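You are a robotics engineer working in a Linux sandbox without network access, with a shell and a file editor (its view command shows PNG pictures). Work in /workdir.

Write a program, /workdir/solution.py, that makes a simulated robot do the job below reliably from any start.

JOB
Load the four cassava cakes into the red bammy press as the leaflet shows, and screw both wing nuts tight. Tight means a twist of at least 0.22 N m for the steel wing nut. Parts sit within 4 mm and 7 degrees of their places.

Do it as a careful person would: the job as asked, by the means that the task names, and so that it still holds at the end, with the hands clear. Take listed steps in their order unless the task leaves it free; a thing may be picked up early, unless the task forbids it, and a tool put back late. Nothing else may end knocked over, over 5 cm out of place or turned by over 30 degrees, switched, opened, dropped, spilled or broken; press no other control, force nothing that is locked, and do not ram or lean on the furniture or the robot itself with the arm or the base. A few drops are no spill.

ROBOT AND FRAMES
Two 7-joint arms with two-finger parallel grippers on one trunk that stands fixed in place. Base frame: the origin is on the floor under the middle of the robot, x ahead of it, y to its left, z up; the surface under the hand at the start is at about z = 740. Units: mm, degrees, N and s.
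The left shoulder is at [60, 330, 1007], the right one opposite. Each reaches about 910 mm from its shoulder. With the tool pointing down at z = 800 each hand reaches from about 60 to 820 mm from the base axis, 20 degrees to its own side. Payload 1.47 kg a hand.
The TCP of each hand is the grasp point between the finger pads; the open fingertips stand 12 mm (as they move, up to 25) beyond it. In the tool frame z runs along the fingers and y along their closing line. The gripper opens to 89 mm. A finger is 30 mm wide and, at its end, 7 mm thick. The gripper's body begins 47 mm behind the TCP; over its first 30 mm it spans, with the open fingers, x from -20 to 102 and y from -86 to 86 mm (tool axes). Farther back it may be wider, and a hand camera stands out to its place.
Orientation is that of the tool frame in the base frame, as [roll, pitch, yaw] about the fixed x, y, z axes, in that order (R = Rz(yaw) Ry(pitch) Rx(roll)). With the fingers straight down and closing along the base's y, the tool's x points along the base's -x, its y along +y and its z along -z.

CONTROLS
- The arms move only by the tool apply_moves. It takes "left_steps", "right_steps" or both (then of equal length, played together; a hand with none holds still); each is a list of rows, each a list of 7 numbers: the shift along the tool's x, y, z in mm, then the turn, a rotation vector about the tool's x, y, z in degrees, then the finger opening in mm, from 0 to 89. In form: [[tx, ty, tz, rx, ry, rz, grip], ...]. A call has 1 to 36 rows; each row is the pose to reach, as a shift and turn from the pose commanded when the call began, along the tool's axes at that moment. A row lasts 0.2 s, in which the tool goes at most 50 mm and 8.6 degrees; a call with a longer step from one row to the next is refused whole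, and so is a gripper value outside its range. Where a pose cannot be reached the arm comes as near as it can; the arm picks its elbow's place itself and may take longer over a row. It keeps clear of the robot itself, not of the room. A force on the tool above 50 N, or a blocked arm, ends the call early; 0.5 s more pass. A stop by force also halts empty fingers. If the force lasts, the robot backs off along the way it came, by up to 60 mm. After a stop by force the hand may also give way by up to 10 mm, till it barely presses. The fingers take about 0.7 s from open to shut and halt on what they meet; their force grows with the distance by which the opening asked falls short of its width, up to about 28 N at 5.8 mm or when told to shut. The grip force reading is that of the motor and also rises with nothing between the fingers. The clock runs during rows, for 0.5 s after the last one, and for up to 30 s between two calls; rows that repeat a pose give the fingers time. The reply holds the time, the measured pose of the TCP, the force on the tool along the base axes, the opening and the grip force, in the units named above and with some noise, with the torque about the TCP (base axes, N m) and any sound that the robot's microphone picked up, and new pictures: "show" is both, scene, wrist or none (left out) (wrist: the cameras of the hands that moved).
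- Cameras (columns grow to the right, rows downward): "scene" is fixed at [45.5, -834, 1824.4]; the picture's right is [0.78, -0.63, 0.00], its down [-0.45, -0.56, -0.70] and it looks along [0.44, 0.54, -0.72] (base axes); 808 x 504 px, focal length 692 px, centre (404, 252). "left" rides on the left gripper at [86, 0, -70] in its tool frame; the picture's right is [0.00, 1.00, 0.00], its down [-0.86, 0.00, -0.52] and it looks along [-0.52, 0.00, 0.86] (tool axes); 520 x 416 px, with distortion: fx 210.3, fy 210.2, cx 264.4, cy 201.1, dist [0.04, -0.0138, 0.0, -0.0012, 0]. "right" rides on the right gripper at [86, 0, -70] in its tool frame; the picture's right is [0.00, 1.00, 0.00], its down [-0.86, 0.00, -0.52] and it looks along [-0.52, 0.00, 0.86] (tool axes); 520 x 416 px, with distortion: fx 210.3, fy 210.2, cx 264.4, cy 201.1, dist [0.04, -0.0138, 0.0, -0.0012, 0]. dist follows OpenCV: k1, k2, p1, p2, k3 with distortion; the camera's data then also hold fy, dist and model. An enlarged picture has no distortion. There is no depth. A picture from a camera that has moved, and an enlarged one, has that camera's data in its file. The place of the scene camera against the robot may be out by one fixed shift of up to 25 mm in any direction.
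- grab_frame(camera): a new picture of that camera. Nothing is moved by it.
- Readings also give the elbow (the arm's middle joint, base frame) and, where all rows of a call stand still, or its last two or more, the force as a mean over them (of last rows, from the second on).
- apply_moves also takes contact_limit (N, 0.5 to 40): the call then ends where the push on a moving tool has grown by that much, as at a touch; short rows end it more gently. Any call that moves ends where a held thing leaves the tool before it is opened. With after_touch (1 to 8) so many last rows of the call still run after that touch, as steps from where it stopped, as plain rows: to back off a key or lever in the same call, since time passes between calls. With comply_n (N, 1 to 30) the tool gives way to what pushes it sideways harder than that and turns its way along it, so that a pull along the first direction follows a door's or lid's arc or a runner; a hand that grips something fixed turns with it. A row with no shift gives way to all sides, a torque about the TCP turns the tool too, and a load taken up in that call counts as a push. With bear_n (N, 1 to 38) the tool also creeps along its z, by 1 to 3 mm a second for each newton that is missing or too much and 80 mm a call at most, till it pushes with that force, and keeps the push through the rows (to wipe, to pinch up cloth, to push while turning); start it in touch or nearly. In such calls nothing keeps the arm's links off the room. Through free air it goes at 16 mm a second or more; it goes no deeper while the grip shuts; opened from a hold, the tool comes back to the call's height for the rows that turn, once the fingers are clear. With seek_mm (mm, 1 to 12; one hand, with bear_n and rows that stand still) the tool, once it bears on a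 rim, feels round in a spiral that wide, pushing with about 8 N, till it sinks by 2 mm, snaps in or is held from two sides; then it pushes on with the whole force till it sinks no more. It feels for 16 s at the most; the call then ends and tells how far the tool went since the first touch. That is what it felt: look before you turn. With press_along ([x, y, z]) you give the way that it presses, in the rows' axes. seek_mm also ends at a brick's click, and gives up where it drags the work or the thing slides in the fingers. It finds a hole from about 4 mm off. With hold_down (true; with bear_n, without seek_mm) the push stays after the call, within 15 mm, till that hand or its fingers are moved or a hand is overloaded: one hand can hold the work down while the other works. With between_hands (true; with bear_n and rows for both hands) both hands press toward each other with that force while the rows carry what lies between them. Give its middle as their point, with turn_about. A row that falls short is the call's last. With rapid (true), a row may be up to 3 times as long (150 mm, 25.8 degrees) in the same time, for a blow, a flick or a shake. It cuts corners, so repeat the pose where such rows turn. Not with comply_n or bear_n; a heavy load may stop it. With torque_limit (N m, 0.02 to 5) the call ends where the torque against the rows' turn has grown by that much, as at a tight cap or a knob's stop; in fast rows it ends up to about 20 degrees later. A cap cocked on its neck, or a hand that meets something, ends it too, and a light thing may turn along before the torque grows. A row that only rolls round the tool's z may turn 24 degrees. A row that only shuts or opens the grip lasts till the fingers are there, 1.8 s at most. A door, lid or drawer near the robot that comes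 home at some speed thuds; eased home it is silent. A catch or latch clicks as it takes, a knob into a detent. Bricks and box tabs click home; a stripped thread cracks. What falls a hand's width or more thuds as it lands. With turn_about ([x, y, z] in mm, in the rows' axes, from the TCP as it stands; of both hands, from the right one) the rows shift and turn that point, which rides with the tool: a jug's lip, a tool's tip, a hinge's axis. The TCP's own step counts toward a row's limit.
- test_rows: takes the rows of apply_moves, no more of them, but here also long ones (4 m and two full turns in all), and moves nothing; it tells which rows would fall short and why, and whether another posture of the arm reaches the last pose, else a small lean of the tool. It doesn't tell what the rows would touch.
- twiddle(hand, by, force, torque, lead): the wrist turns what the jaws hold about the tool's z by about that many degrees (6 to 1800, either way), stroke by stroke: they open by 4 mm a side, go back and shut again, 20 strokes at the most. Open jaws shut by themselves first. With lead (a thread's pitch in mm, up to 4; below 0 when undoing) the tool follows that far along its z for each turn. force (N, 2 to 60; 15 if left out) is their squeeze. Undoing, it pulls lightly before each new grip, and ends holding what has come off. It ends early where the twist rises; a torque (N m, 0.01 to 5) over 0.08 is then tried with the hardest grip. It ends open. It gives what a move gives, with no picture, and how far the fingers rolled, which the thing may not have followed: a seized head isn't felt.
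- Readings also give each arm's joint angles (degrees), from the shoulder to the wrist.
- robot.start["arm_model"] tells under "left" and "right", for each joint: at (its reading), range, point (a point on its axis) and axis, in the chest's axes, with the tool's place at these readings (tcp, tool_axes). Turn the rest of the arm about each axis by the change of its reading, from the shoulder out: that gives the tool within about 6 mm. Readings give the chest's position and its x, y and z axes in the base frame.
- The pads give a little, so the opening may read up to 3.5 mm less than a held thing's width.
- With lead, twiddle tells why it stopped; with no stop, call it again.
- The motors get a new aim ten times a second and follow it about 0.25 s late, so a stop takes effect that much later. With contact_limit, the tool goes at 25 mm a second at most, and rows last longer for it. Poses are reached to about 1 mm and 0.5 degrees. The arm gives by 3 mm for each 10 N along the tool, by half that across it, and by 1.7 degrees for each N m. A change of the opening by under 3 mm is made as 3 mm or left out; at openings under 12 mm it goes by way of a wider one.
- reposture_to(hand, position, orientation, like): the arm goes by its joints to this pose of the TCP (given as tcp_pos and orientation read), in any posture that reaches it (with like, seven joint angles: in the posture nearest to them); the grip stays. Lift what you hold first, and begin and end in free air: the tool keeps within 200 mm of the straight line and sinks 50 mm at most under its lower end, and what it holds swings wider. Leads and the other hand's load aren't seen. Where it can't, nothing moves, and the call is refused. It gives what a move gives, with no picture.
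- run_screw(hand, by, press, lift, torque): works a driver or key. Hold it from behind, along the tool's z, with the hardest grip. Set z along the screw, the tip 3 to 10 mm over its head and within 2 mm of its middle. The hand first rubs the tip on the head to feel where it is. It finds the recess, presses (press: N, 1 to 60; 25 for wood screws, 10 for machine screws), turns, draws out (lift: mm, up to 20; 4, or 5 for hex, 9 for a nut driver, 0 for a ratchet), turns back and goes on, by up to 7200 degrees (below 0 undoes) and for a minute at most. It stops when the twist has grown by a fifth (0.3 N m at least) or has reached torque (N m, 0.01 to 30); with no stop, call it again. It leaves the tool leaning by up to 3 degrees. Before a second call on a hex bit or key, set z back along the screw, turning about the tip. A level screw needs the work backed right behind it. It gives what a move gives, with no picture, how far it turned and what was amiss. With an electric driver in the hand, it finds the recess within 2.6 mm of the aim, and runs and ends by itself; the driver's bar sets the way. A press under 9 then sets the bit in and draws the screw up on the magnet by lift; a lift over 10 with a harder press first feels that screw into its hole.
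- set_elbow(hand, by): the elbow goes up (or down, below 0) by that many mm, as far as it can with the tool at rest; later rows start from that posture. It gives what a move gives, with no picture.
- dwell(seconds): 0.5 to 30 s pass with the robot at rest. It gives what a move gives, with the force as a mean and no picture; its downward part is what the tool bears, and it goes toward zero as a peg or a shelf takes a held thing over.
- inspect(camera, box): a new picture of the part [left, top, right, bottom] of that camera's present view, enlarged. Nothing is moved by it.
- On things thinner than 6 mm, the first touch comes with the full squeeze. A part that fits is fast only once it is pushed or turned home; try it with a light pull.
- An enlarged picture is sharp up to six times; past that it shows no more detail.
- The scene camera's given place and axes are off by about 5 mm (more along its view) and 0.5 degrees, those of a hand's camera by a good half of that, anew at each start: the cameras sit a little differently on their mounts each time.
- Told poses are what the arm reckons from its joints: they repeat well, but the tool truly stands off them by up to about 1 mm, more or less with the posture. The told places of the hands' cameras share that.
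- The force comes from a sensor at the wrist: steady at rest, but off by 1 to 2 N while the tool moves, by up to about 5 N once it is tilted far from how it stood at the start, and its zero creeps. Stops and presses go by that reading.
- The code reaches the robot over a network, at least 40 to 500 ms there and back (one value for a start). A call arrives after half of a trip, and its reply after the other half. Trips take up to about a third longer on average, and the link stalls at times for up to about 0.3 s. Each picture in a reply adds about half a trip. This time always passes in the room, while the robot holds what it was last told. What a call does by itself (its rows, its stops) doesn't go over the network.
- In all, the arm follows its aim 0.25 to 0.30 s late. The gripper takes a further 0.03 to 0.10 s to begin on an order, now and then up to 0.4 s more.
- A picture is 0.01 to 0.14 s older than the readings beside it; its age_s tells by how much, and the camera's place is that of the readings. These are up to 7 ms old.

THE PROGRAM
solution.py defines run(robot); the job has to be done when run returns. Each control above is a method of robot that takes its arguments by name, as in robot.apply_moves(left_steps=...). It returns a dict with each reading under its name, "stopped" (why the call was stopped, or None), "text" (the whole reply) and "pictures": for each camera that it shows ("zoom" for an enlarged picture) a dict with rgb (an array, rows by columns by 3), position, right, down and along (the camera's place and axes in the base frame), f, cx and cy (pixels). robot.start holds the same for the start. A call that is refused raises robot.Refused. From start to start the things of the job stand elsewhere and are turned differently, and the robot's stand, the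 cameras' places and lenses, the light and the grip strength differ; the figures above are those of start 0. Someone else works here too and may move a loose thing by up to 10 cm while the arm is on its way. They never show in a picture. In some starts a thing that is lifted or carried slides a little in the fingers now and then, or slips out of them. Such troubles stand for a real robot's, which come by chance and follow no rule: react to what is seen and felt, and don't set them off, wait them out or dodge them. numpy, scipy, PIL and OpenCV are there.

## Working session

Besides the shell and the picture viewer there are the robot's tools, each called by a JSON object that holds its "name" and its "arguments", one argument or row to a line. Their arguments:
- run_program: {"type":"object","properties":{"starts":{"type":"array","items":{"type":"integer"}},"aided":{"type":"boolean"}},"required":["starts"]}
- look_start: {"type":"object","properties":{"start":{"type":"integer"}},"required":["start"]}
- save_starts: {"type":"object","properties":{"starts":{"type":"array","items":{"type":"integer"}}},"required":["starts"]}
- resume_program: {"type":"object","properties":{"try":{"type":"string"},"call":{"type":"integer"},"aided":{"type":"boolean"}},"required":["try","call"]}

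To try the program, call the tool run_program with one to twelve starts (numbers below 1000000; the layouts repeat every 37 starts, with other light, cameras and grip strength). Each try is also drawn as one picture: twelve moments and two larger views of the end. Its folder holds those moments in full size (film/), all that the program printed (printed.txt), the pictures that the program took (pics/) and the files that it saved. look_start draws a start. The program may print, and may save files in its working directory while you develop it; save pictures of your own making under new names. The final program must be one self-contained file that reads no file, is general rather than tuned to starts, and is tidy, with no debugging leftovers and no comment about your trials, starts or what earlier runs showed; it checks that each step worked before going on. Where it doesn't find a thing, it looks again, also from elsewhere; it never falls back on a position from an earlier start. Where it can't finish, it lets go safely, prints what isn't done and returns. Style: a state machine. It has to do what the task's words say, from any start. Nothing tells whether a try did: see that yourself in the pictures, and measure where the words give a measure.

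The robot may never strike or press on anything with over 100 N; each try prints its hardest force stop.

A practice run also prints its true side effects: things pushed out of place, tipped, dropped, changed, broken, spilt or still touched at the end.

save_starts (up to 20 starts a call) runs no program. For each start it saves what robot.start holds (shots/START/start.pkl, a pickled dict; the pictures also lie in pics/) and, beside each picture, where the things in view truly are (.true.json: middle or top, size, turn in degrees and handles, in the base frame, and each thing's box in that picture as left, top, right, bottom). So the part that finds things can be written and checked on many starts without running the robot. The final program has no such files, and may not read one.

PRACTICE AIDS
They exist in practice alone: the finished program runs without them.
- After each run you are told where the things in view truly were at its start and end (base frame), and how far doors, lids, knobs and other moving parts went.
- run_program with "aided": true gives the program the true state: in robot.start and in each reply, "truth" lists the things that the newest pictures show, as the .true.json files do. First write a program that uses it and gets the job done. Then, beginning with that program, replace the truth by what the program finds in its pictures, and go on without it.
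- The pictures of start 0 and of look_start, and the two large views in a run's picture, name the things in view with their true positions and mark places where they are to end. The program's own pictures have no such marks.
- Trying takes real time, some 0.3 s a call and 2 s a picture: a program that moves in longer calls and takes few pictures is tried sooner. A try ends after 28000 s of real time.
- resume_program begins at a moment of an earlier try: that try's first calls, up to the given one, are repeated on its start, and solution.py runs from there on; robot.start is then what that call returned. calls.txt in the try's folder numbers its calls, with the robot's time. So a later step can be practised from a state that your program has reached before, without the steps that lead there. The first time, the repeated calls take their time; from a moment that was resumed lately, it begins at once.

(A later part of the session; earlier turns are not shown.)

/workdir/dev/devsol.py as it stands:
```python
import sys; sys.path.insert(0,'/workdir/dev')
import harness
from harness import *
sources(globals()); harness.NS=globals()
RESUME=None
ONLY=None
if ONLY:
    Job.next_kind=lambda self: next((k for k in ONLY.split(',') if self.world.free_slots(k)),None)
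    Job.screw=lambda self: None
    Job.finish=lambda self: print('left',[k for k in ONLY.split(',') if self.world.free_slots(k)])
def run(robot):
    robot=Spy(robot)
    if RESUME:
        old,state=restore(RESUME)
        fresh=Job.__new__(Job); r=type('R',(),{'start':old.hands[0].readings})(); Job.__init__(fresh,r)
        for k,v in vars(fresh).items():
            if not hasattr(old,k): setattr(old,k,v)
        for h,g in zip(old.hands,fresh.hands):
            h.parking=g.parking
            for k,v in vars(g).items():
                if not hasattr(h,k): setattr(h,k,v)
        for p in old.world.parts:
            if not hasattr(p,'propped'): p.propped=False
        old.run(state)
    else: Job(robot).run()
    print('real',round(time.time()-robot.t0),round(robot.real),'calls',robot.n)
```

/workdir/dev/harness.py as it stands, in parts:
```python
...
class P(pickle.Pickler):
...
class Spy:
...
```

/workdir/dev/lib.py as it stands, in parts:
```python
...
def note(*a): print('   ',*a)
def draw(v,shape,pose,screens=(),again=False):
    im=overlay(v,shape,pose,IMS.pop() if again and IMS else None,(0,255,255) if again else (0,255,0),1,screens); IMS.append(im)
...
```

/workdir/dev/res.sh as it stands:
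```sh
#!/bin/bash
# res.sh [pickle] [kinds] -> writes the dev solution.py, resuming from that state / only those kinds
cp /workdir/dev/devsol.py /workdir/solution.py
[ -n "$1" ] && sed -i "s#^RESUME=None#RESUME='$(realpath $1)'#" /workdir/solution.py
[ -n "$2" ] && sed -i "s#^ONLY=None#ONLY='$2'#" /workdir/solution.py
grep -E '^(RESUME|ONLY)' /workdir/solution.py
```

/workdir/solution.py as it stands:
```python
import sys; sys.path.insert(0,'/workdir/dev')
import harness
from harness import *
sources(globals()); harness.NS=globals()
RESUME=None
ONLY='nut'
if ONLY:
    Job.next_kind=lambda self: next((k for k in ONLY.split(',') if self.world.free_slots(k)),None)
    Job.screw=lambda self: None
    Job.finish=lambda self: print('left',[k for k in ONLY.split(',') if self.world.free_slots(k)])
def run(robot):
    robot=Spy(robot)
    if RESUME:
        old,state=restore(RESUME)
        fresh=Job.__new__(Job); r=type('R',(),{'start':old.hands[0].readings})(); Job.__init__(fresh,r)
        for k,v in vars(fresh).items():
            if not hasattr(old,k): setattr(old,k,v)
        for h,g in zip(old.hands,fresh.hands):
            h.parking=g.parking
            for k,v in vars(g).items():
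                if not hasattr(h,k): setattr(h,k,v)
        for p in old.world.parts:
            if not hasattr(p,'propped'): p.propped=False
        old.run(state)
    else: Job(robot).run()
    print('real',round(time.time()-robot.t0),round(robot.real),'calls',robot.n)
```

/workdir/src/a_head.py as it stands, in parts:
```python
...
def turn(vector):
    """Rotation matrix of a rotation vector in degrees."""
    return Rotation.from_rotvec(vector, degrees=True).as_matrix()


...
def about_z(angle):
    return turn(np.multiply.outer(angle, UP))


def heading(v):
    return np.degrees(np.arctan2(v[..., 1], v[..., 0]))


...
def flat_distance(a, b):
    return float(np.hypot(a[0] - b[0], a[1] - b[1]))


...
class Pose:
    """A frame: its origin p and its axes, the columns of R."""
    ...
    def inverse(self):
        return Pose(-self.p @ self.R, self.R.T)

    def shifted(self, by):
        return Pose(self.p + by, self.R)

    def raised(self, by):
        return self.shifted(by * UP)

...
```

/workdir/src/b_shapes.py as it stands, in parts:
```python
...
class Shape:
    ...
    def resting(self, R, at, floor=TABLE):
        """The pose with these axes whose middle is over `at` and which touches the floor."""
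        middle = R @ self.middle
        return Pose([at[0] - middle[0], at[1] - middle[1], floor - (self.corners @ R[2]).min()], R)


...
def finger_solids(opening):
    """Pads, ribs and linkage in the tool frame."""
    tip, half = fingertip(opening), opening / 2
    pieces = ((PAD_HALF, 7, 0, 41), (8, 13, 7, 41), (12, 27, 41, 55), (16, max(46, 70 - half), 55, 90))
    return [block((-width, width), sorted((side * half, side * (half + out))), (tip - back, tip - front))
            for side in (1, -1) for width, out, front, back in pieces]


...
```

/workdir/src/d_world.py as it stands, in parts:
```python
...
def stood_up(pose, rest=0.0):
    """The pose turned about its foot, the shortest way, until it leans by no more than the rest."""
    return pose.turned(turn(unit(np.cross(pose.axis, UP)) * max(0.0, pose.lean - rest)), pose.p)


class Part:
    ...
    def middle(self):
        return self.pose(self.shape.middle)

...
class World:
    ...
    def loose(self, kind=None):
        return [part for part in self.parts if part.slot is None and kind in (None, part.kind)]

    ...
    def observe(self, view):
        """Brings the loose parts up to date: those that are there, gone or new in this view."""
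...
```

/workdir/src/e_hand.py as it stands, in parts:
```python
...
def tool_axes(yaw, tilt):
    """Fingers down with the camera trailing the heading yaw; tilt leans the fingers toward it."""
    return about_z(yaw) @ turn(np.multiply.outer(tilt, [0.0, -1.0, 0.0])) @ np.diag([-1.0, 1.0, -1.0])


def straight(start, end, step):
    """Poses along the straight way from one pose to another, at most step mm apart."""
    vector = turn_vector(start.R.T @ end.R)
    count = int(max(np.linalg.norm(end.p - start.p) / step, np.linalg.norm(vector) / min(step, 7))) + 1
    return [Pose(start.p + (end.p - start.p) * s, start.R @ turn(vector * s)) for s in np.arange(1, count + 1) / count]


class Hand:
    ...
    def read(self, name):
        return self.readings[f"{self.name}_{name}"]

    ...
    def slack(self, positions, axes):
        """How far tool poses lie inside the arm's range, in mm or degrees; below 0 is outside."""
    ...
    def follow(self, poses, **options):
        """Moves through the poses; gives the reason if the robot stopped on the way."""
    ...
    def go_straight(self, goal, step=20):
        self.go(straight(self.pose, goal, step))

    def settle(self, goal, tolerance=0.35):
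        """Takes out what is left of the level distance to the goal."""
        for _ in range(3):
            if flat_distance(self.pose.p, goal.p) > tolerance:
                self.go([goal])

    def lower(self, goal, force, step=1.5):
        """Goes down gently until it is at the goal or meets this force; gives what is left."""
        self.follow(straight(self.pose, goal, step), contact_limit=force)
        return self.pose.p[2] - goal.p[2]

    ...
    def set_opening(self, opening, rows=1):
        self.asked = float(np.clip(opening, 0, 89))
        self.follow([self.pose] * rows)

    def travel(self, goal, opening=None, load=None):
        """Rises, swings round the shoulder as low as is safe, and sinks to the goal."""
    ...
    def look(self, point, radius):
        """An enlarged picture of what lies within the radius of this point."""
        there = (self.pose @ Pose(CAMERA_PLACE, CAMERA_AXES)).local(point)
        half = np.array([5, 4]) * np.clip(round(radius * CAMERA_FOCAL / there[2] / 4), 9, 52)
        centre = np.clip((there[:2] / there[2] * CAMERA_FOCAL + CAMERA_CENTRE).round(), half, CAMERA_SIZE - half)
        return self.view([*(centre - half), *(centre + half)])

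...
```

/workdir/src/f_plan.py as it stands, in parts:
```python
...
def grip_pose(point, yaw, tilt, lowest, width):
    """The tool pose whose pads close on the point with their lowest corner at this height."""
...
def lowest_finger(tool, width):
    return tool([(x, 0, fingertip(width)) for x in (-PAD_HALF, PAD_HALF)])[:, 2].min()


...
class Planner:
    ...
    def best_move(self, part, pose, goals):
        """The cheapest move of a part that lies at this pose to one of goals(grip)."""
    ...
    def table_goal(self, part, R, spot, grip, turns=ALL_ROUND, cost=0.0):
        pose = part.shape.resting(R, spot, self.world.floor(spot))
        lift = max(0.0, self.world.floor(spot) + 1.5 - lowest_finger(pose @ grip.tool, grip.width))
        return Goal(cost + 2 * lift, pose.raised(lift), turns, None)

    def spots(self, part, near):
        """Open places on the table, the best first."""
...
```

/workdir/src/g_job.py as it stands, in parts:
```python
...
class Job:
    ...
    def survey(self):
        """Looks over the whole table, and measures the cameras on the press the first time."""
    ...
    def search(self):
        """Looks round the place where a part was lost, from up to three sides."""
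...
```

```bash
cd /workdir; dev/sm.sh 022 | cut -c1-260 | grep -v '^untangle'
```

```text
== /workdir/runs/022_start46
36 missing [] 
36 nut lN c64 [683 210 748] 92 t10 54 held@43:0.86,[-2, -1, 1],25.4 @45 set down: left -0.3; 
48 nut r0 c2 [368 80 751 ] 0 t0 0 tgt@56:0.95,[-2.2, -0.0, -0.7] 
63 nut rN c36 [747 -317 748] 88 t0 0 held@70:0.88,[-1, 1, 1],91.0 @72 set down: left -0.1; 
75 nut rN c76 [445 -528 748] 93 t10 55 held@82:0.87,[0, 0, 1],24.8 @84 set down: left -0.2; 
87 nut r1 c10 [445 -525 751 ] 0 t0 0
== /workdir/runs/022_start48
34 missing [] 
34 nut r0 c12 [740 -350 751 ] 0 t0 0 
51 nut lN c70 [513 -105 749] 92 t0 2 held@61:0.73,[3, -2, 0],86.3 @63 set down: left 0.1; 
66 nut lN c50 [437 -52 749] 91 t5 58 @71 TROUBLE the fingers missed the nut; SEARCH@73 slot@75:nut1,0.0 
75 missing [] 
75 nut lN c88 [437 -53 749] 91 t5 58 @81 TROUBLE the fingers missed the nut; 
83 nut rN c49 [377 93 749] 93 t10 55 pick@86:[0, 0, 0]False SEARCH@86 slot@88:nut1,0.0 
88 missing [] 
88 nut lN c98 [436 -54 748] 88 t20 40 @97 TROUBLE the fingers missed the nut; SEARCH@99 slot@101:nut1,0.0 
101 missing [] 
101 nut lN c132 [449 -56 748] 91 t5 58 held@111:0.88,[-2, 0, 1],26.6 @113 set down: left 0.4; 
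116 nut r1 c2 [443 -47 751 ] 0 t0 0 untangle
== /workdir/runs/022_start49
35 missing [] 
35 nut r1 c9 [717 -394 751 ] 0 t0 0 
49 nut lN c56 [716 -3 748] 90 t10 10 held@58:0.83,[-1, 0, 1],90.2 @60 set down: left 0.6; 
63 nut lN c49 [352 -65 749] 91 t5 58 @68 TROUBLE the fingers missed the nut; SEARCH@70 slot@72:nut0,0.0 
72 missing [] 
72 nut lN c46 [358 -64 748 ] 123 t0 33 held@81:0.82,[-1, 1, 1],89.2 @83 set down: left 0.6; 
86 nut rN c49 [355 -61 748] 89 t5 56 pick@89:[3, 2, 0] @92 TROUBLE the fingers missed the nut; SEARCH@94 slot@96:nut0,0.0 
96 missing [] 
96 nut rN c88 [359 -58 748] 91 t5 58 @101 TROUBLE the fingers missed the nut; SEARCH@103 slot@105:nut0,0.0 
105 missing [] 
105 nut lN c42 [356 -45 747] 122 t0 32 held@113:0.89,[-1, 1, 1],90.1 @115 set down: left -0.1; 
118 nut rN c47 [353 -59 748] 89 t5 56 untangle pick@122:[2, 3, 0] @125 TROUBLE the fingers missed the nut; SEARCH@127 slot@129:nut0,0.0 
129 missing [] 
129 nut rN c86 [355 -54 748] 91 t5 58 @134 TROUBLE the fingers missed the nut; SEARCH@136 slot@138:nut0,0.0 
138 missing [] 
138 nut rN c117 [349 -51 748] 91 t30 39 
141 nut rN c62 [350 -51 748] 84 t38 46 
144 nut rN c127 [349 -52 748] 91 t5 58 @151 TROUBLE the fingers missed the nut; SEARCH@153 slot@155:nut0,0.0 
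155 missing ['cake'] 
155 nut rN c157 [348 -50 749] 91 t30 39 
158 nut rN c104 [348 -50 748] 85 t38 47 
161 nut rN c196 [347 -51 748] 91 t30 39 
164 nut rN c143 [348 -50 748] 84 t38 46 
167 nut rN c207 [347 -51 748 ] 91 t5 58 held@175:0.9,[-1, 0, 1],26.0 @177 set down: left 0.8; 
180 nut r0 c4 [351 -68 751 ] 0 t0 0 untangle
== /workdir/runs/022_start50
35 missing [] 
35 nut r0 c11 [778 -328 751 ] 0 t5 5 
48 nut lN c77 [853 146 748] 89 t45 45 
51 nut lN c149 [855 146 749] 92 t30 31 
53 nut lN c114 [855 146 749] 90 t30 30 held@62:0.81,[0, 0, 1],89.3 @64 set down: left 0.5; 
67 nut lN c49 [395 -18 748] 89 t5 56 @73 TROUBLE the fingers missed the nut; SEARCH@75 slot@77:nut1,0.0 
77 missing ['ring'] 
77 nut lN c87 [395 -15 749] 91 t5 58 @82 TROUBLE the fingers missed the nut; SEARCH@84 slot@86:nut1,0.0 
86 missing ['ring'] 
86 nut rN c116 [395 -11 749] 91 t30 39 untangle 
90 nut lN c90 [394 -11 749] 84 t20 42 @96 TROUBLE the fingers missed the nut; SEARCH@98 slot@100:nut1,0.0 
100 missing ['ring'] 
100 nut lN c130 [390 -5 748] 89 t5 56 @106 TROUBLE the fingers missed the nut; SEARCH@108 slot@110:nut1,0.0 
110 missing ['ring'] 
110 nut lN c166 [391 -2 749] 91 t5 58 @115 TROUBLE the fingers missed the nut; SEARCH@117 slot@119:nut1,0.0 
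119 missing ['ring'] 
119 nut lN c125 [390 1 748] 90 t38 52 @128 set down: left 0.0; 
131 nut l1 c9 [396 -20 751 ] 0 t5 5
== /workdir/runs/022_start51
33 missing [] 
33 nut rN c34 [497 -471 749 ] 92 t0 2 held@41:0.89,[0, -1, 1],87.6 @43 set down: left 0.1; 
46 nut lN c64 [771 103 749 ] 88 t20 20 held@56:0.92,[-4, -1, 0],90.5 @58 set down: left -0.2; 
61 nut rN c48 [412 -569 748] 89 t5 56 untangle @68 TROUBLE the fingers missed the nut; SEARCH@70 slot@72:nut0,0.0 slot@72:nut1,0.0 
72 missing [] 
72 nut lN c55 [591 271 748] 91 t5 58 @79 TROUBLE the fingers missed the nut; SEARCH@81 slot@83:nut0,0.0 slot@83:nut1,0.0 
83 missing [] 
83 nut rN c88 [412 -568 748] 91 t5 58 @89 TROUBLE the fingers missed the nut; SEARCH@91 slot@93:nut0,0.0 slot@93:nut1,0.0 
93 missing [] 
93 nut lN c95 [591 270 749] 91 t5 58 @99 TROUBLE the fingers missed the nut; SEARCH@101 slot@103:nut0,0.0 slot@103:nut1,0.0 
103 missing [] 
103 nut rN c118 [412 -568 748] 91 t30 39 
107 nut rN c65 [411 -567 749] 84 t38 46 
110 nut rN c128 [411 -568 748] 91 t5 58 @118 TROUBLE stopped in row 3 (right hand): the held thing left the tool; the commanded pose is now the measured on; SEARCH@120 slot@122:nut0,0.0 slot@122:nut1,0.0 
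122 missing [] 
122 nut lN c125 [591 270 748] 92 t30 40 held@131:0.77,[0, 1, 0],21.1 @133 set down: left 0.3; 
136 nut l1 c1 [593 274 751 ] 0 t0 0 
151 nut rN c48 [412 -565 748] 91 t5 58 untangle @160 TROUBLE stopped in row 3 (right hand): the held thing left the tool; the commanded pose is now the measured on; SEARCH@162 slot@164:nut0,0.0 
164 missing ['ring', 'cake'] 
164 nut rN c88 [408 -562 748] 91 t5 58 @169 TROUBLE the fingers missed the nut; SEARCH@171 slot@173:nut0,0.0 
173 missing ['ring', 'cake'] 
173 nut rN c118 [408 -562 748 ] 91 t30 39 @180 TROUBLE stopped in row 3 (right hand): the held thing left the tool; the commanded pose is now the measured on; SEARCH@182 slot@184:nut0,0.0 
184 missing ['ring', 'cake'] 
184 nut rN c130 [420 -563 749] 88 t38 50 @195 set down: left 0.4; 
198 nut r0 c3 [414 -570 751 ] 0 t0 0 held@206:0.89,[-1, 0, 4],1.2
== /workdir/runs/022_start88
35 missing [] 
35 nut rN c51 [494 -471 749] 92 t5 59 held@43:0.88,[0, 1, 2],24.9 @45 set down: left 0.7; 
48 nut r0 c0 [418 -576 751 ] 0 t0 0 
61 nut lN c63 [767 100 748] 87 t20 20 held@69:0.9,[-2, 0, 0],91.0 @71 set down: left 0.4; 
74 nut lN c53 [589 269 749] 92 t5 59 @79 TROUBLE the fingers missed the nut; SEARCH@81 slot@83:nut1,0.0 
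83 missing [] 
83 nut lN c94 [593 272 749 ] 92 t5 59 @88 TROUBLE the fingers missed the nut; SEARCH@90 slot@92:nut1,0.0 
92 missing [] 
92 nut lN c124 [591 270 752] 91 t30 39 @98 TROUBLE the fingers missed the nut; SEARCH@100 slot@102:nut1,0.0 
102 missing [] 
102 ring lN c0 [713 215 758 ] 0 t0 0 @111 set down: left 0.4; 
135 missing [] 
135 nut lN c140 [604 261 748] 93 t38 55 pick@139:[0, 4, 0] @143 TROUBLE the fingers missed the nut; SEARCH@145 slot@147:nut1,0.0 
147 missing [] 
147 nut lN c134 [599 263 749] 91 t5 58 @152 TROUBLE the fingers missed the nut; SEARCH@154 slot@156:nut1,0.0 
156 missing [] 
156 nut lN c193 [592 252 748] 124 t38 58 @162 TROUBLE stopped in row 5 (left hand): the held thing left the tool; the commanded pose is now the measured one; SEARCH@164 slot@166:nut1,0.0 
166 missing [] 
166 nut lN c49 [607 221 749] 85 t5 58 held@174:0.85,[-2, -1, 2],26.2 @176 set down: left -0.2; 
179 nut l1 c4 [653 239 751 ] 0 t0 0 pick@182:[-1, -8, 0]
```

```bash
cd /workdir; f() { grep -E "^\[($2)\] [lr] " runs/022_start$1/log.txt | cut -c1-${3:-150}; }; f 51 '67|68|78|79|88|89|116|117|118'; f 48 '70|71|107|108|109'; f 46 '79|80'; grep -n "passed its limit" runs/022_start50/log.txt | cut -c1-260
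```

```text
[67] r apply 11 {'contact_limit': 6} t163 [417.3, -563.0, 765.2] [-179.8, 5.0, 52.5] F [-0.2, 0.0, 0.1] op 53.5 53.6 0.1 q [-20, 15, -11, 137, -5, 29,
[68] r apply 3  t166 [419.6, -564.3, 769.9] [179.9, 4.8, 52.1] F [0.5, -0.2, 7.3] op 30.5 32.8 3.9 q [-20, 14, -11, 137, -4, 30, -80] 
[78] l apply 11 {'contact_limit': 6} t185 [592.2, 264.0, 765.7] [-180.0, 5.2, -81.8] F [-0.5, -0.3, 0.3] op 53.5 53.3 0.1 q [-1, 31, 10, 111, -16, 41,
[79] l apply 3  t192 [593.8, 263.5, 770.1] [-179.9, 5.1, -81.8] F [-0.3, -0.1, 6.1] op 30.5 32.5 3.7 q [-1, 30, 10, 111, -16, 42, -62] 
[88] r apply 11 {'contact_limit': 6} t211 [416.7, -562.8, 766.1] [180.0, 4.9, 51.4] F [-0.1, -0.1, 0.0] op 53.5 53.6 0.0 q [-20, 14, -12, 138, -4, 29,
[89] r apply 3  t217 [418.2, -563.5, 769.6] [-179.9, 4.9, 51.4] F [-0.8, 0.5, 7.0] op 30.5 33.5 4.9 q [-20, 14, -12, 137, -4, 30, -79] 
[116] r apply 11 {'contact_limit': 6} t281 [416.5, -562.3, 764.4] [-179.8, 5.1, 51.8] F [-0.3, 0.0, -0.3] op 53.5 53.6 0.1 q [-28, 14, -4, 138, -8, 29
[117] r apply 3  t287 [418.0, -563.0, 769.5] [180.0, 5.1, 51.8] F [-0.7, 0.3, 6.5] op 30.5 34.1 4.7 q [-28, 14, -4, 137, -8, 30, -76] 
[118] r apply 19  t289 [416.7, -562.4, 807.4] [180.0, 5.1, 51.8] F [-0.3, 0.1, -0.5] op 30.5 30.7 0.0 q [-28, 8, -4, 137, -8, 36, -77] stopped in row 
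[70] l apply 11 {'contact_limit': 6} t160 [437.1, -60.9, 765.9] [180.0, 5.3, -92.2] F [-0.4, 0.4, 0.5] op 53.5 53.9 0.0 q [36, 33, 13, 106, -15, 46, -
[71] l apply 3  t166 [438.6, -62.4, 769.6] [-179.9, 4.8, -92.1] F [-0.4, 0.2, 5.8] op 30.5 32.8 3.1 q [35, 33, 13, 106, -15, 46, -35] 
[107] l apply 2  t245 [447.9, -63.4, 807.7] [180.0, 5.1, -94.5] F [-0.7, 0.5, 0.2] op 53.5 53.6 0.0 q [22, 33, 28, 103, -23, 53, -33] 
[108] l apply 11 {'contact_limit': 6} t247 [448.7, -63.8, 765.8] [180.0, 5.1, -94.5] F [-0.5, 0.4, 0.5] op 53.5 53.6 0.0 q [24, 37, 26, 104, -26, 49, 
[109] l apply 3  t249 [448.8, -63.9, 765.9] [180.0, 5.0, -94.5] F [-0.5, 0.3, 0.5] op 30.5 38.9 21.5 q [24, 37, 26, 104, -26, 49, -31] 
[79] r apply 11 {'contact_limit': 6} t186 [446.0, -529.3, 766.2] [-179.7, 10.1, -43.8] F [0.5, -0.2, -0.1] op 53.5 53.6 0.1 q [-14, 20, -14, 127, 11, 
[80] r apply 3  t187 [446.6, -528.5, 766.7] [-179.8, 10.1, -43.8] F [0.7, 0.2, 0.2] op 30.5 38.9 27.5 q [-14, 20, -14, 127, 11, 44, 7] 
111:[73] l apply 3  t193 [404.2, -19.7, 771.2] [179.6, 4.8, 6.3] F [0.7, 0.1, 1.5] op 30.5 32.1 0.0 q [62, 25, -18, 121, 18, 40, 37] stopped in row 1 (left hand): the force on the tool passed its limit at 50 N (the readings are from after the stop); the comman
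```

```bash
cd /workdir
cat > dev/exp_nut.py <<'E'
def EXP(job):
    import itertools
    job.survey(); w=job.world; hand=job.hands[1]; nut=SHAPES['nut']
    part=max(w.loose('nut'),key=lambda p:p.middle[1]); w.parts=[p for p in w.parts if p.kind!='nut' or p is part]
    job.planner.known={}; spot=[s for c,s in job.planner.spots(part,np.array([450.,100,740])) if flat_distance(s,hand.shoulder)<560 and flat_distance(s,hand.shoulder)>400][0]
    R=about_z(heading(spot-hand.shoulder)+60-heading(part.pose.axis))@part.pose.R
    job.planner.hands=[hand]
    job.move=job.planner.best_move(part,part.pose,lambda g:[job.planner.table_goal(part,R,spot,g,np.zeros(1))]); st='fetch'
    while st!='choose': st=getattr(job,st)()
    V=[(0,14,5,.2),(0,20,5,.2),(0,7,5,.2),(33,0,5,.5),(0,14,5,-1),(0,0,0,-1),(50,0,5,.5),(0,10,10,-.5),(33,8,5,0),(90,0,0,.5)]
    for k,(ang,side,tilt,lowest) in enumerate(V*3):
        part=min(w.loose('nut'),key=lambda p:flat_distance(p.middle,spot)); 
        def plan():
            pose=part.pose; roll=np.degrees(np.arcsin(pose.R[2,0])); sg=1 if roll>0 else -1
            a,s,t=(ang,side,tilt) if pose.lean<105 and abs(roll)>10 else (0,0,38 if pose.lean>105 and k%2 else 0)
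            corners=nut.corners*(1,0,1); across=turn([0,-sg*a,0])[:,0]; span=corners@across
            ends=np.array([corners[np.abs(span-e)<.3].mean(0) for e in(span.min(),span.max())]); width=np.ptp(span)
            opts=[]
            for way in(-90,90):
                Rt=tool_axes(heading(pose.R@across)+way,float(t)); 
                if a<80 and Rt[:,0]@pose.axis<0: continue
                up=np.sign(Rt[:,1]@(pose.R@across))*sg
                Rt=Rt@turn([-s*up,0,0])
                if (Rt[:,1]*up)[2]<-1e-6: Rt=Rt@turn([2*s*up,0,0])
                c=pose(ends.mean(0))
                if t>30: tool=grip_pose(c,heading(pose.R@across)+way,t,740.2,width)
                else:
                    tool=Pose(c-20*Rt[:,2],Rt); pts=np.vstack([q[1] for q in finger_solids(width)])
                    tool=tool.shifted(Rt[:,2]*(tool(pts)[:,2].min()-740-(lowest if s or a or roll>10 else .5))/-Rt[2,2])
                opts.append((float(hand.slack(tool.p,tool.R)),way,tool))
            return max(opts)[2],width,(a,s,t,round(pose.lean),round(roll))
        try:
            tool,width,tag=plan(); hand.travel(tool.raised(70),width+14); job.robot.dwell(seconds=4)
            part.sharpness=0; view=hand.look(part.middle,95); w.observe(view); part=min(w.loose('nut'),key=lambda p:flat_distance(p.middle,spot))
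            tool,width,tag=plan(); hand.travel(tool.raised(60),width+14)
            hand.go_straight(tool.raised(30)); hand.settle(tool.raised(30),.5); hand.lower(tool,6,3); hand.follow([tool]); z0=hand.pose.p[2]
            hand.set_opening(width-9,3); o1,f1,dz=hand.read('opening'),hand.read('gripper_force'),hand.pose.p[2]-z0
            draw(hand.look(part.middle,40),nut,part.pose)
            up=hand.pose.raised(30); down=hand.pose; hand.follow(straight(hand.pose,up,10)+[up]*4); o2,f2=hand.read('opening'),hand.read('gripper_force')
            note('TRIAL',tag,'low',lowest,'zerr',round(z0-tool.p[2],1),'w',round(width,1),o1,f1,'dz',round(dz,1),'lifted',o2,f2)
            if f2>5:
                if tag[3]>105:
                    held=down.inverse()@part.pose; P=nut.resting(stood_up(part.pose,90).R,part.middle)@held.inverse()
                    if tag[2]>30: P=P.raised(max(0,741.5-lowest_finger(P,width))) if P.lean>122 else down
                    else: P=P.raised(max(0,741.5-lowest_finger(P,width)))
                    hand.go_straight(P.raised(25)); down=P
                hand.lower(down.raised(.5),3,2)
            hand.set_opening(width+12); hand.go_straight(hand.pose.raised(65),12)
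            part.sharpness=0; w.observe(hand.look(part.middle,95))
        except (Trouble,ValueError) as e:
            note('TRIAL trouble',e); hand.set_opening(70); hand.follow(straight(hand.pose,hand.pose.raised(40),10))
        if not w.loose('nut'):
            job.focus,job.lost=spot,'nut'; job.search()
E
dev/res.sh; cat >> solution.py <<'E'
exec(open('/workdir/dev/exp_nut.py').read())
def run(robot): EXP(Job(Spy(robot)))
E
```

```text
RESUME=None
ONLY=None
```

{"name": "run_program", "arguments": {
  "starts": [49,44],
  "aided": true
}}

```text
start 49: the program ran to its end; ended at 823 s after 482 calls; force stops 4, the hardest at 50 N; side effects: none; picture: runs/023_start49/film.png
truly, at the start (base frame, mm): press ring middle [463.0, 174.0, 758.0], turned 41.0 degrees; cassava cake middle [529.0, -509.0, 755.0], turned -109.0 degrees; wooden plunger middle [664.0, -49.0, 760.0], turned -81.0 degrees; press ring middle [441.0, 62.0, 758.0], turned -56.0 degrees; cassava cake middle [504.0, -585.0, 755.0], turned -109.0 degrees; wooden plunger middle [675.0, -151.0, 760.0], turned -62.0 degrees; press ring middle [666.0, 145.0, 758.0], turned -111.0 degrees; cassava cake middle [605.0, -534.0, 755.0], turned -109.0 degrees; wooden plunger middle [721.0, -240.0, 760.0], turned -70.0 degrees; press ring middle [626.0, 40.0, 758.0], turned -43.0 degrees; cassava cake middle [579.0, -610.0, 755.0], turned -109.0 degrees; wooden plunger middle [669.0, -313.0, 760.0], turned -78.0 degrees; press bar middle [465.0, -233.0, 749.0], turned -100.0 degrees; steel wing nut middle [717.0, -4.0, 749.0], turned 65.0 degrees; steel wing nut middle [718.0, -396.0, 751.0], turned -82.0 degrees
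truly, at the end (base frame, mm): press ring middle [463.0, 174.0, 758.0], turned 41.0 degrees; cassava cake middle [529.0, -509.0, 755.0], turned -109.0 degrees; wooden plunger middle [664.0, -49.0, 760.0], turned -81.0 degrees; press ring middle [441.0, 62.0, 758.0], turned -56.0 degrees; cassava cake middle [504.0, -585.0, 755.0], turned -109.0 degrees; wooden plunger middle [675.0, -151.0, 760.0], turned -62.0 degrees; press ring middle [666.0, 145.0, 758.0], turned -111.0 degrees; cassava cake middle [605.0, -534.0, 755.0], turned -109.0 degrees; wooden plunger middle [721.0, -240.0, 760.0], turned -70.0 degrees; press ring middle [626.0, 40.0, 758.0], turned -43.0 degrees; cassava cake middle [579.0, -610.0, 755.0], turned -109.0 degrees; wooden plunger middle [669.0, -313.0, 760.0], turned -78.0 degrees; press bar middle [465.0, -233.0, 749.0], turned -100.0 degrees; steel wing nut middle [344.0, -51.0, 748.0], turned 111.0 degrees; steel wing nut middle [718.0, -396.0, 751.0], turned -82.0 degrees; blue enamel tray middle [554.0, -559.0, 746.0], turned -109.0 degrees

start 44: the program ran to its end; ended at 833 s after 500 calls; force stops 0; side effects: none; picture: runs/023_start44/film.png
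truly, at the start (base frame, mm): press ring middle [644.0, 114.0, 758.0], turned -171.0 degrees; cassava cake middle [472.0, -537.0, 755.0], turned -77.0 degrees; wooden plunger middle [669.0, -101.0, 760.0], turned -88.0 degrees; press ring middle [733.0, 9.0, 758.0], turned 136.0 degrees; cassava cake middle [490.0, -615.0, 755.0], turned -77.0 degrees; wooden plunger middle [727.0, -157.0, 760.0], turned -93.0 degrees; press ring middle [577.0, 54.0, 758.0], turned 103.0 degrees; cassava cake middle [550.0, -520.0, 755.0], turned -77.0 degrees; wooden plunger middle [685.0, -231.0, 760.0], turned -64.0 degrees; press ring middle [506.0, -15.0, 758.0], turned 161.0 degrees; cassava cake middle [568.0, -598.0, 755.0], turned -77.0 degrees; wooden plunger middle [709.0, -366.0, 760.0], turned -88.0 degrees; press bar middle [385.0, -256.0, 749.0], turned 95.0 degrees; steel wing nut middle [510.0, 136.0, 749.0], turned 161.0 degrees; steel wing nut middle [704.0, -451.0, 751.0], turned -69.0 degrees
truly, at the end (base frame, mm): press ring middle [644.0, 114.0, 758.0], turned -171.0 degrees; cassava cake middle [472.0, -537.0, 755.0], turned -77.0 degrees; wooden plunger middle [669.0, -101.0, 760.0], turned -88.0 degrees; press ring middle [733.0, 9.0, 758.0], turned 136.0 degrees; cassava cake middle [490.0, -615.0, 755.0], turned -77.0 degrees; wooden plunger middle [727.0, -157.0, 760.0], turned -93.0 degrees; press ring middle [577.0, 54.0, 758.0], turned 103.0 degrees; cassava cake middle [550.0, -520.0, 755.0], turned -77.0 degrees; wooden plunger middle [685.0, -231.0, 760.0], turned -64.0 degrees; press ring middle [506.0, -15.0, 758.0], turned 161.0 degrees; cassava cake middle [568.0, -598.0, 755.0], turned -77.0 degrees; wooden plunger middle [709.0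, -366.0, 760.0], turned -88.0 degrees; press bar middle [385.0, -256.0, 749.0], turned 95.0 degrees; steel wing nut middle [448.0, 123.0, 751.0], turned 106.0 degrees; steel wing nut middle [704.0, -451.0, 751.0], turned -69.0 degrees; blue enamel tray middle [520.0, -567.0, 746.0], turned -77.0 degrees
```

```bash
cd /workdir; for d in runs/023*; do echo $d; grep TRIAL $d/log.txt | sed 's/# TRIAL//' | cut -c1-120; done
```

```text
runs/023_start44
[60]  (0, 14, 5, 90, -20) low 0.2 zerr 0.7 w 39.5 31.2 1.0 dz 1.8 lifted 30.8 0.1
[73]  (0, 20, 5, 91, -20) low 0.2 zerr 0.0 w 39.5 30.8 0.0 dz 0.0 lifted 30.8 0.1
[86]  (0, 7, 5, 91, -20) low 0.2 zerr 0.2 w 39.5 28.4 5.6 dz 4.3 lifted 28.0 4.7
[99]  (33, 0, 5, 91, 21) low 0.5 zerr -0.3 w 36.9 36.8 26.8 dz 0.2 lifted 36.8 27.6
[113]  (0, 14, 5, 90, 20) low -1 zerr 0.1 w 39.5 40.0 27.5 dz 0.1 lifted 40.0 27.5
[130]  (0, 0, 0, 91, 21) low -1 zerr 0.4 w 39.5 30.8 0.9 dz 1.2 lifted 30.8 0.1
[143]  (0, 0, 0, 124, 0) low 0.5 zerr -0.5 w 39.5 40.0 23.0 dz 0.3 lifted 40.0 23.2
[158]  (0, 0, 38, 123, 1) low -0.5 zerr 0.4 w 39.5 40.0 25.3 dz -0.1 lifted 40.0 25.0
[176]  (33, 8, 5, 90, -18) low 0 zerr 0.2 w 36.9 37.2 27.5 dz 0.1 lifted 37.2 27.8
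[193]  (90, 0, 0, 90, -20) low 0.5 zerr 0.2 w 22.8 22.8 22.9 dz -0.1 lifted 22.8 23.1
[208]  (0, 14, 5, 91, -20) low 0.2 zerr 0.2 w 39.5 30.0 0.3 dz 2.2 lifted 30.0 0.0
[222]  (0, 20, 5, 91, -19) low 0.2 zerr -0.4 w 39.5 30.0 0.1 dz 0.0 lifted 30.0 0.0
[237]  (0, 7, 5, 91, -20) low 0.2 zerr 0.9 w 39.5 30.8 1.7 dz 3.2 lifted 30.0 0.1
[252]  (33, 0, 5, 91, -20) low 0.5 zerr -0.3 w 36.9 36.4 27.2 dz 0.2 lifted 36.4 28.1
[269]  (0, 0, 0, 0, 0) low -1 zerr -0.9 w 39.5 39.6 23.5 dz 0.5 lifted 39.6 23.9
[286]  (0, 0, 0, 0, 0) low -1 zerr 0.4 w 39.5 39.6 21.9 dz 0.1 lifted 39.6 22.4
[301]  (0, 0, 0, 0, 0) low 0.5 zerr -0.1 w 39.5 39.6 27.5 dz 0.2 lifted 39.6 27.4
[315]  (0, 0, 0, 0, 0) low -0.5 zerr -1.0 w 39.5 39.6 22.7 dz 0.8 lifted 39.6 22.1
[329]  (0, 0, 0, 0, 0) low 0 zerr 0.2 w 39.5 39.6 22.7 dz 0.0 lifted 39.6 22.6
[343]  (0, 0, 0, 0, 0) low 0.5 zerr 0.3 w 39.5 39.6 23.2 dz -0.1 lifted 39.6 22.3
[360]  (0, 0, 0, 0, 0) low 0.2 zerr 1.1 w 39.5 39.6 27.7 dz -0.4 lifted 39.6 27.9
[374]  (0, 0, 0, 0, 0) low 0.2 zerr -0.0 w 39.5 39.6 22.7 dz -0.2 lifted 39.6 22.5
[388]  (0, 0, 0, 0, 0) low 0.2 zerr 0.1 w 39.5 39.6 22.0 dz 0.0 lifted 39.6 22.1
[405]  (0, 0, 0, 0, 0) low 0.5 zerr -0.1 w 39.5 39.6 27.7 dz 0.7 lifted 39.6 27.9
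[421]  (0, 0, 0, 0, 0) low -1 zerr 0.4 w 39.5 39.6 22.4 dz 0.1 lifted 39.6 22.8
[436]  (0, 0, 0, 0, 0) low -1 zerr 0.1 w 39.5 39.6 21.9 dz 0.0 lifted 39.6 22.3
[453]  (0, 0, 0, 0, 0) low 0.5 zerr 0.3 w 39.5 39.6 27.4 dz 0.1 lifted 39.6 27.6
[467]  (0, 0, 0, 0, 0) low -0.5 zerr -0.2 w 39.5 39.6 22.6 dz 0.1 lifted 39.6 22.6
[482]  (0, 0, 0, 0, 0) low 0 zerr 0.7 w 39.5 39.6 27.4 dz -0.1 lifted 39.6 27.0
[496]  (0, 0, 0, 0, 0) low 0.5 zerr -0.2 w 39.5 39.6 21.7 dz 0.0 lifted 39.6 22.3
runs/023_start49
[61]  (0, 14, 5, 91, -19) low 0.2 zerr 0.3 w 39.5 31.2 0.4 dz 2.3 lifted 30.7 0.0
[75]  (0, 20, 5, 91, -20) low 0.2 zerr -0.3 w 39.5 30.7 0.2 dz 0.0 lifted 30.7 0.1
[89]  (0, 7, 5, 91, -19) low 0.2 zerr 0.1 w 39.5 30.7 0.8 dz 3.4 lifted 30.4 0.1
[105]  (33, 0, 5, 91, -20) low 0.5 zerr -0.1 w 36.9 36.8 22.2 dz 0.0 lifted 36.8 21.9
[120]  (0, 14, 5, 91, -20) low -1 zerr -0.1 w 39.5 30.1 0.4 dz 4.4 lifted 30.1 0.1
[133]  (0, 0, 0, 91, -19) low -1 zerr 0.4 w 39.5 38.7 20.9 dz -0.9 lifted 38.7 20.5
[149]  (50, 0, 5, 91, -20) low 0.5 zerr 0.5 w 34.8 25.6 0.0 dz 0.1 lifted 25.6 0.2
[162]  (0, 10, 10, 91, -19) low -0.5 zerr -0.5 w 39.5 31.2 1.6 dz 3.2 lifted 30.4 0.0
[176]  (33, 8, 5, 91, -20) low 0 zerr -0.5 w 36.9 37.1 23.0 dz 0.1 lifted 37.1 22.9
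[190]  (90, 0, 0, 90, -22) low 0.5 zerr 0.2 w 22.8 22.4 23.1 dz 0.1 lifted 22.4 22.9
[204]  (0, 14, 5, 92, -19) low 0.2 zerr 0.4 w 39.5 30.7 0.1 dz 2.3 lifted 30.7 0.1
[217]  (0, 20, 5, 91, -20) low 0.2 zerr -0.3 w 39.5 30.7 0.0 dz 1.2 lifted 30.7 0.1
[233]  (0, 7, 5, 91, -20) low 0.2 zerr 0.2 w 39.5 30.4 0.0 dz 3.9 lifted 30.4 0.1
[247]  (33, 0, 5, 91, -19) low 0.5 zerr -0.1 w 36.9 36.8 21.6 dz 0.1 lifted 36.8 21.5
[261]  (0, 14, 5, 92, -20) low -1 zerr 0.1 w 39.5 30.7 1.5 dz 3.5 lifted 30.1 0.1
[274]  (0, 0, 0, 91, -20) low -1 zerr 0.3 w 39.5 30.4 1.1 dz 2.4 lifted 30.1 0.1
[290]  (0, 0, 0, 124, -1) low 0.5 zerr 0.3 w 39.5 40.0 24.4 dz -0.1 lifted 40.0 24.7
[307]  (0, 10, 10, 91, 20) low -0.5 zerr 0.6 w 39.5 30.1 0.8 dz 1.9 lifted 30.1 0.0
[321]  (33, 8, 5, 91, 19) low 0 zerr -0.2 w 36.9 37.1 24.8 dz 0.3 lifted 37.1 24.6
[335]  (90, 0, 0, 93, 20) low 0.5 zerr 0.5 w 22.8 22.4 22.7 dz 0.2 lifted 22.4 22.9
[349]  (0, 14, 5, 91, 20) low 0.2 zerr 0.6 w 39.5 38.7 0.0 dz 0.4 lifted 30.7 0.0
[362]  (0, 20, 5, 91, 20) low 0.2 zerr -0.1 w 39.5 30.7 0.1 dz 0.1 lifted 30.7 0.0
[375]  (0, 7, 5, 91, 20) low 0.2 zerr -0.1 w 39.5 39.7 22.1 dz 0.0 lifted 39.7 22.3
[392]  (33, 0, 5, 91, 19) low 0.5 zerr -0.2 w 36.9 36.8 21.8 dz 0.1 lifted 36.8 22.3
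[408]  (0, 14, 5, 91, 19) low -1 zerr -0.2 w 39.5 39.7 0.1 dz 2.6 lifted 30.4 0.1
[421]  (0, 0, 0, 91, 20) low -1 zerr 0.9 w 39.5 38.7 22.2 dz 0.2 lifted 38.7 22.0
[435]  (50, 0, 5, 91, 20) low 0.5 zerr 0.5 w 34.8 25.6 0.2 dz -0.1 lifted 25.6 0.0
[450]  (0, 10, 10, 91, 20) low -0.5 zerr 0.4 w 39.5 30.4 0.1 dz 2.0 lifted 30.4 0.0
[463]  (33, 8, 5, 91, 19) low 0 zerr 0.0 w 36.9 37.1 23.8 dz 0.1 lifted 37.1 22.7
[478]  (90, 0, 0, 92, 21) low 0.5 zerr -0.6 w 22.8 22.4 23.4 dz -0.1 lifted 22.4 22.8
```

```bash
cd /workdir && wc -l src/*.py && ls dev && cat dev/res.sh
```

```text
  134 src/a_head.py
  210 src/b_shapes.py
  168 src/c_view.py
  379 src/d_world.py
  271 src/e_hand.py
  273 src/f_plan.py
  466 src/g_job.py
 1901 total
__pycache__
base.py
devsol.py
dimfit.py
drawworld.py
ed.py
exp_nut.py
fix11.npy
fix11b.npy
harness.py
kin.py
lg.sh
lib.py
mont.py
plantest.py
press.pkl
res.sh
sets.py
sm.sh
survey_collect.py
tr.py
vis.py
#!/bin/bash
# res.sh [pickle] [kinds] -> writes the dev solution.py, resuming from that state / only those kinds
cp /workdir/dev/devsol.py /workdir/solution.py
[ -n "$1" ] && sed -i "s#^RESUME=None#RESUME='$(realpath $1)'#" /workdir/solution.py
[ -n "$2" ] && sed -i "s#^ONLY=None#ONLY='$2'#" /workdir/solution.py
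grep -E '^(RESUME|ONLY)' /workdir/solution.py
```

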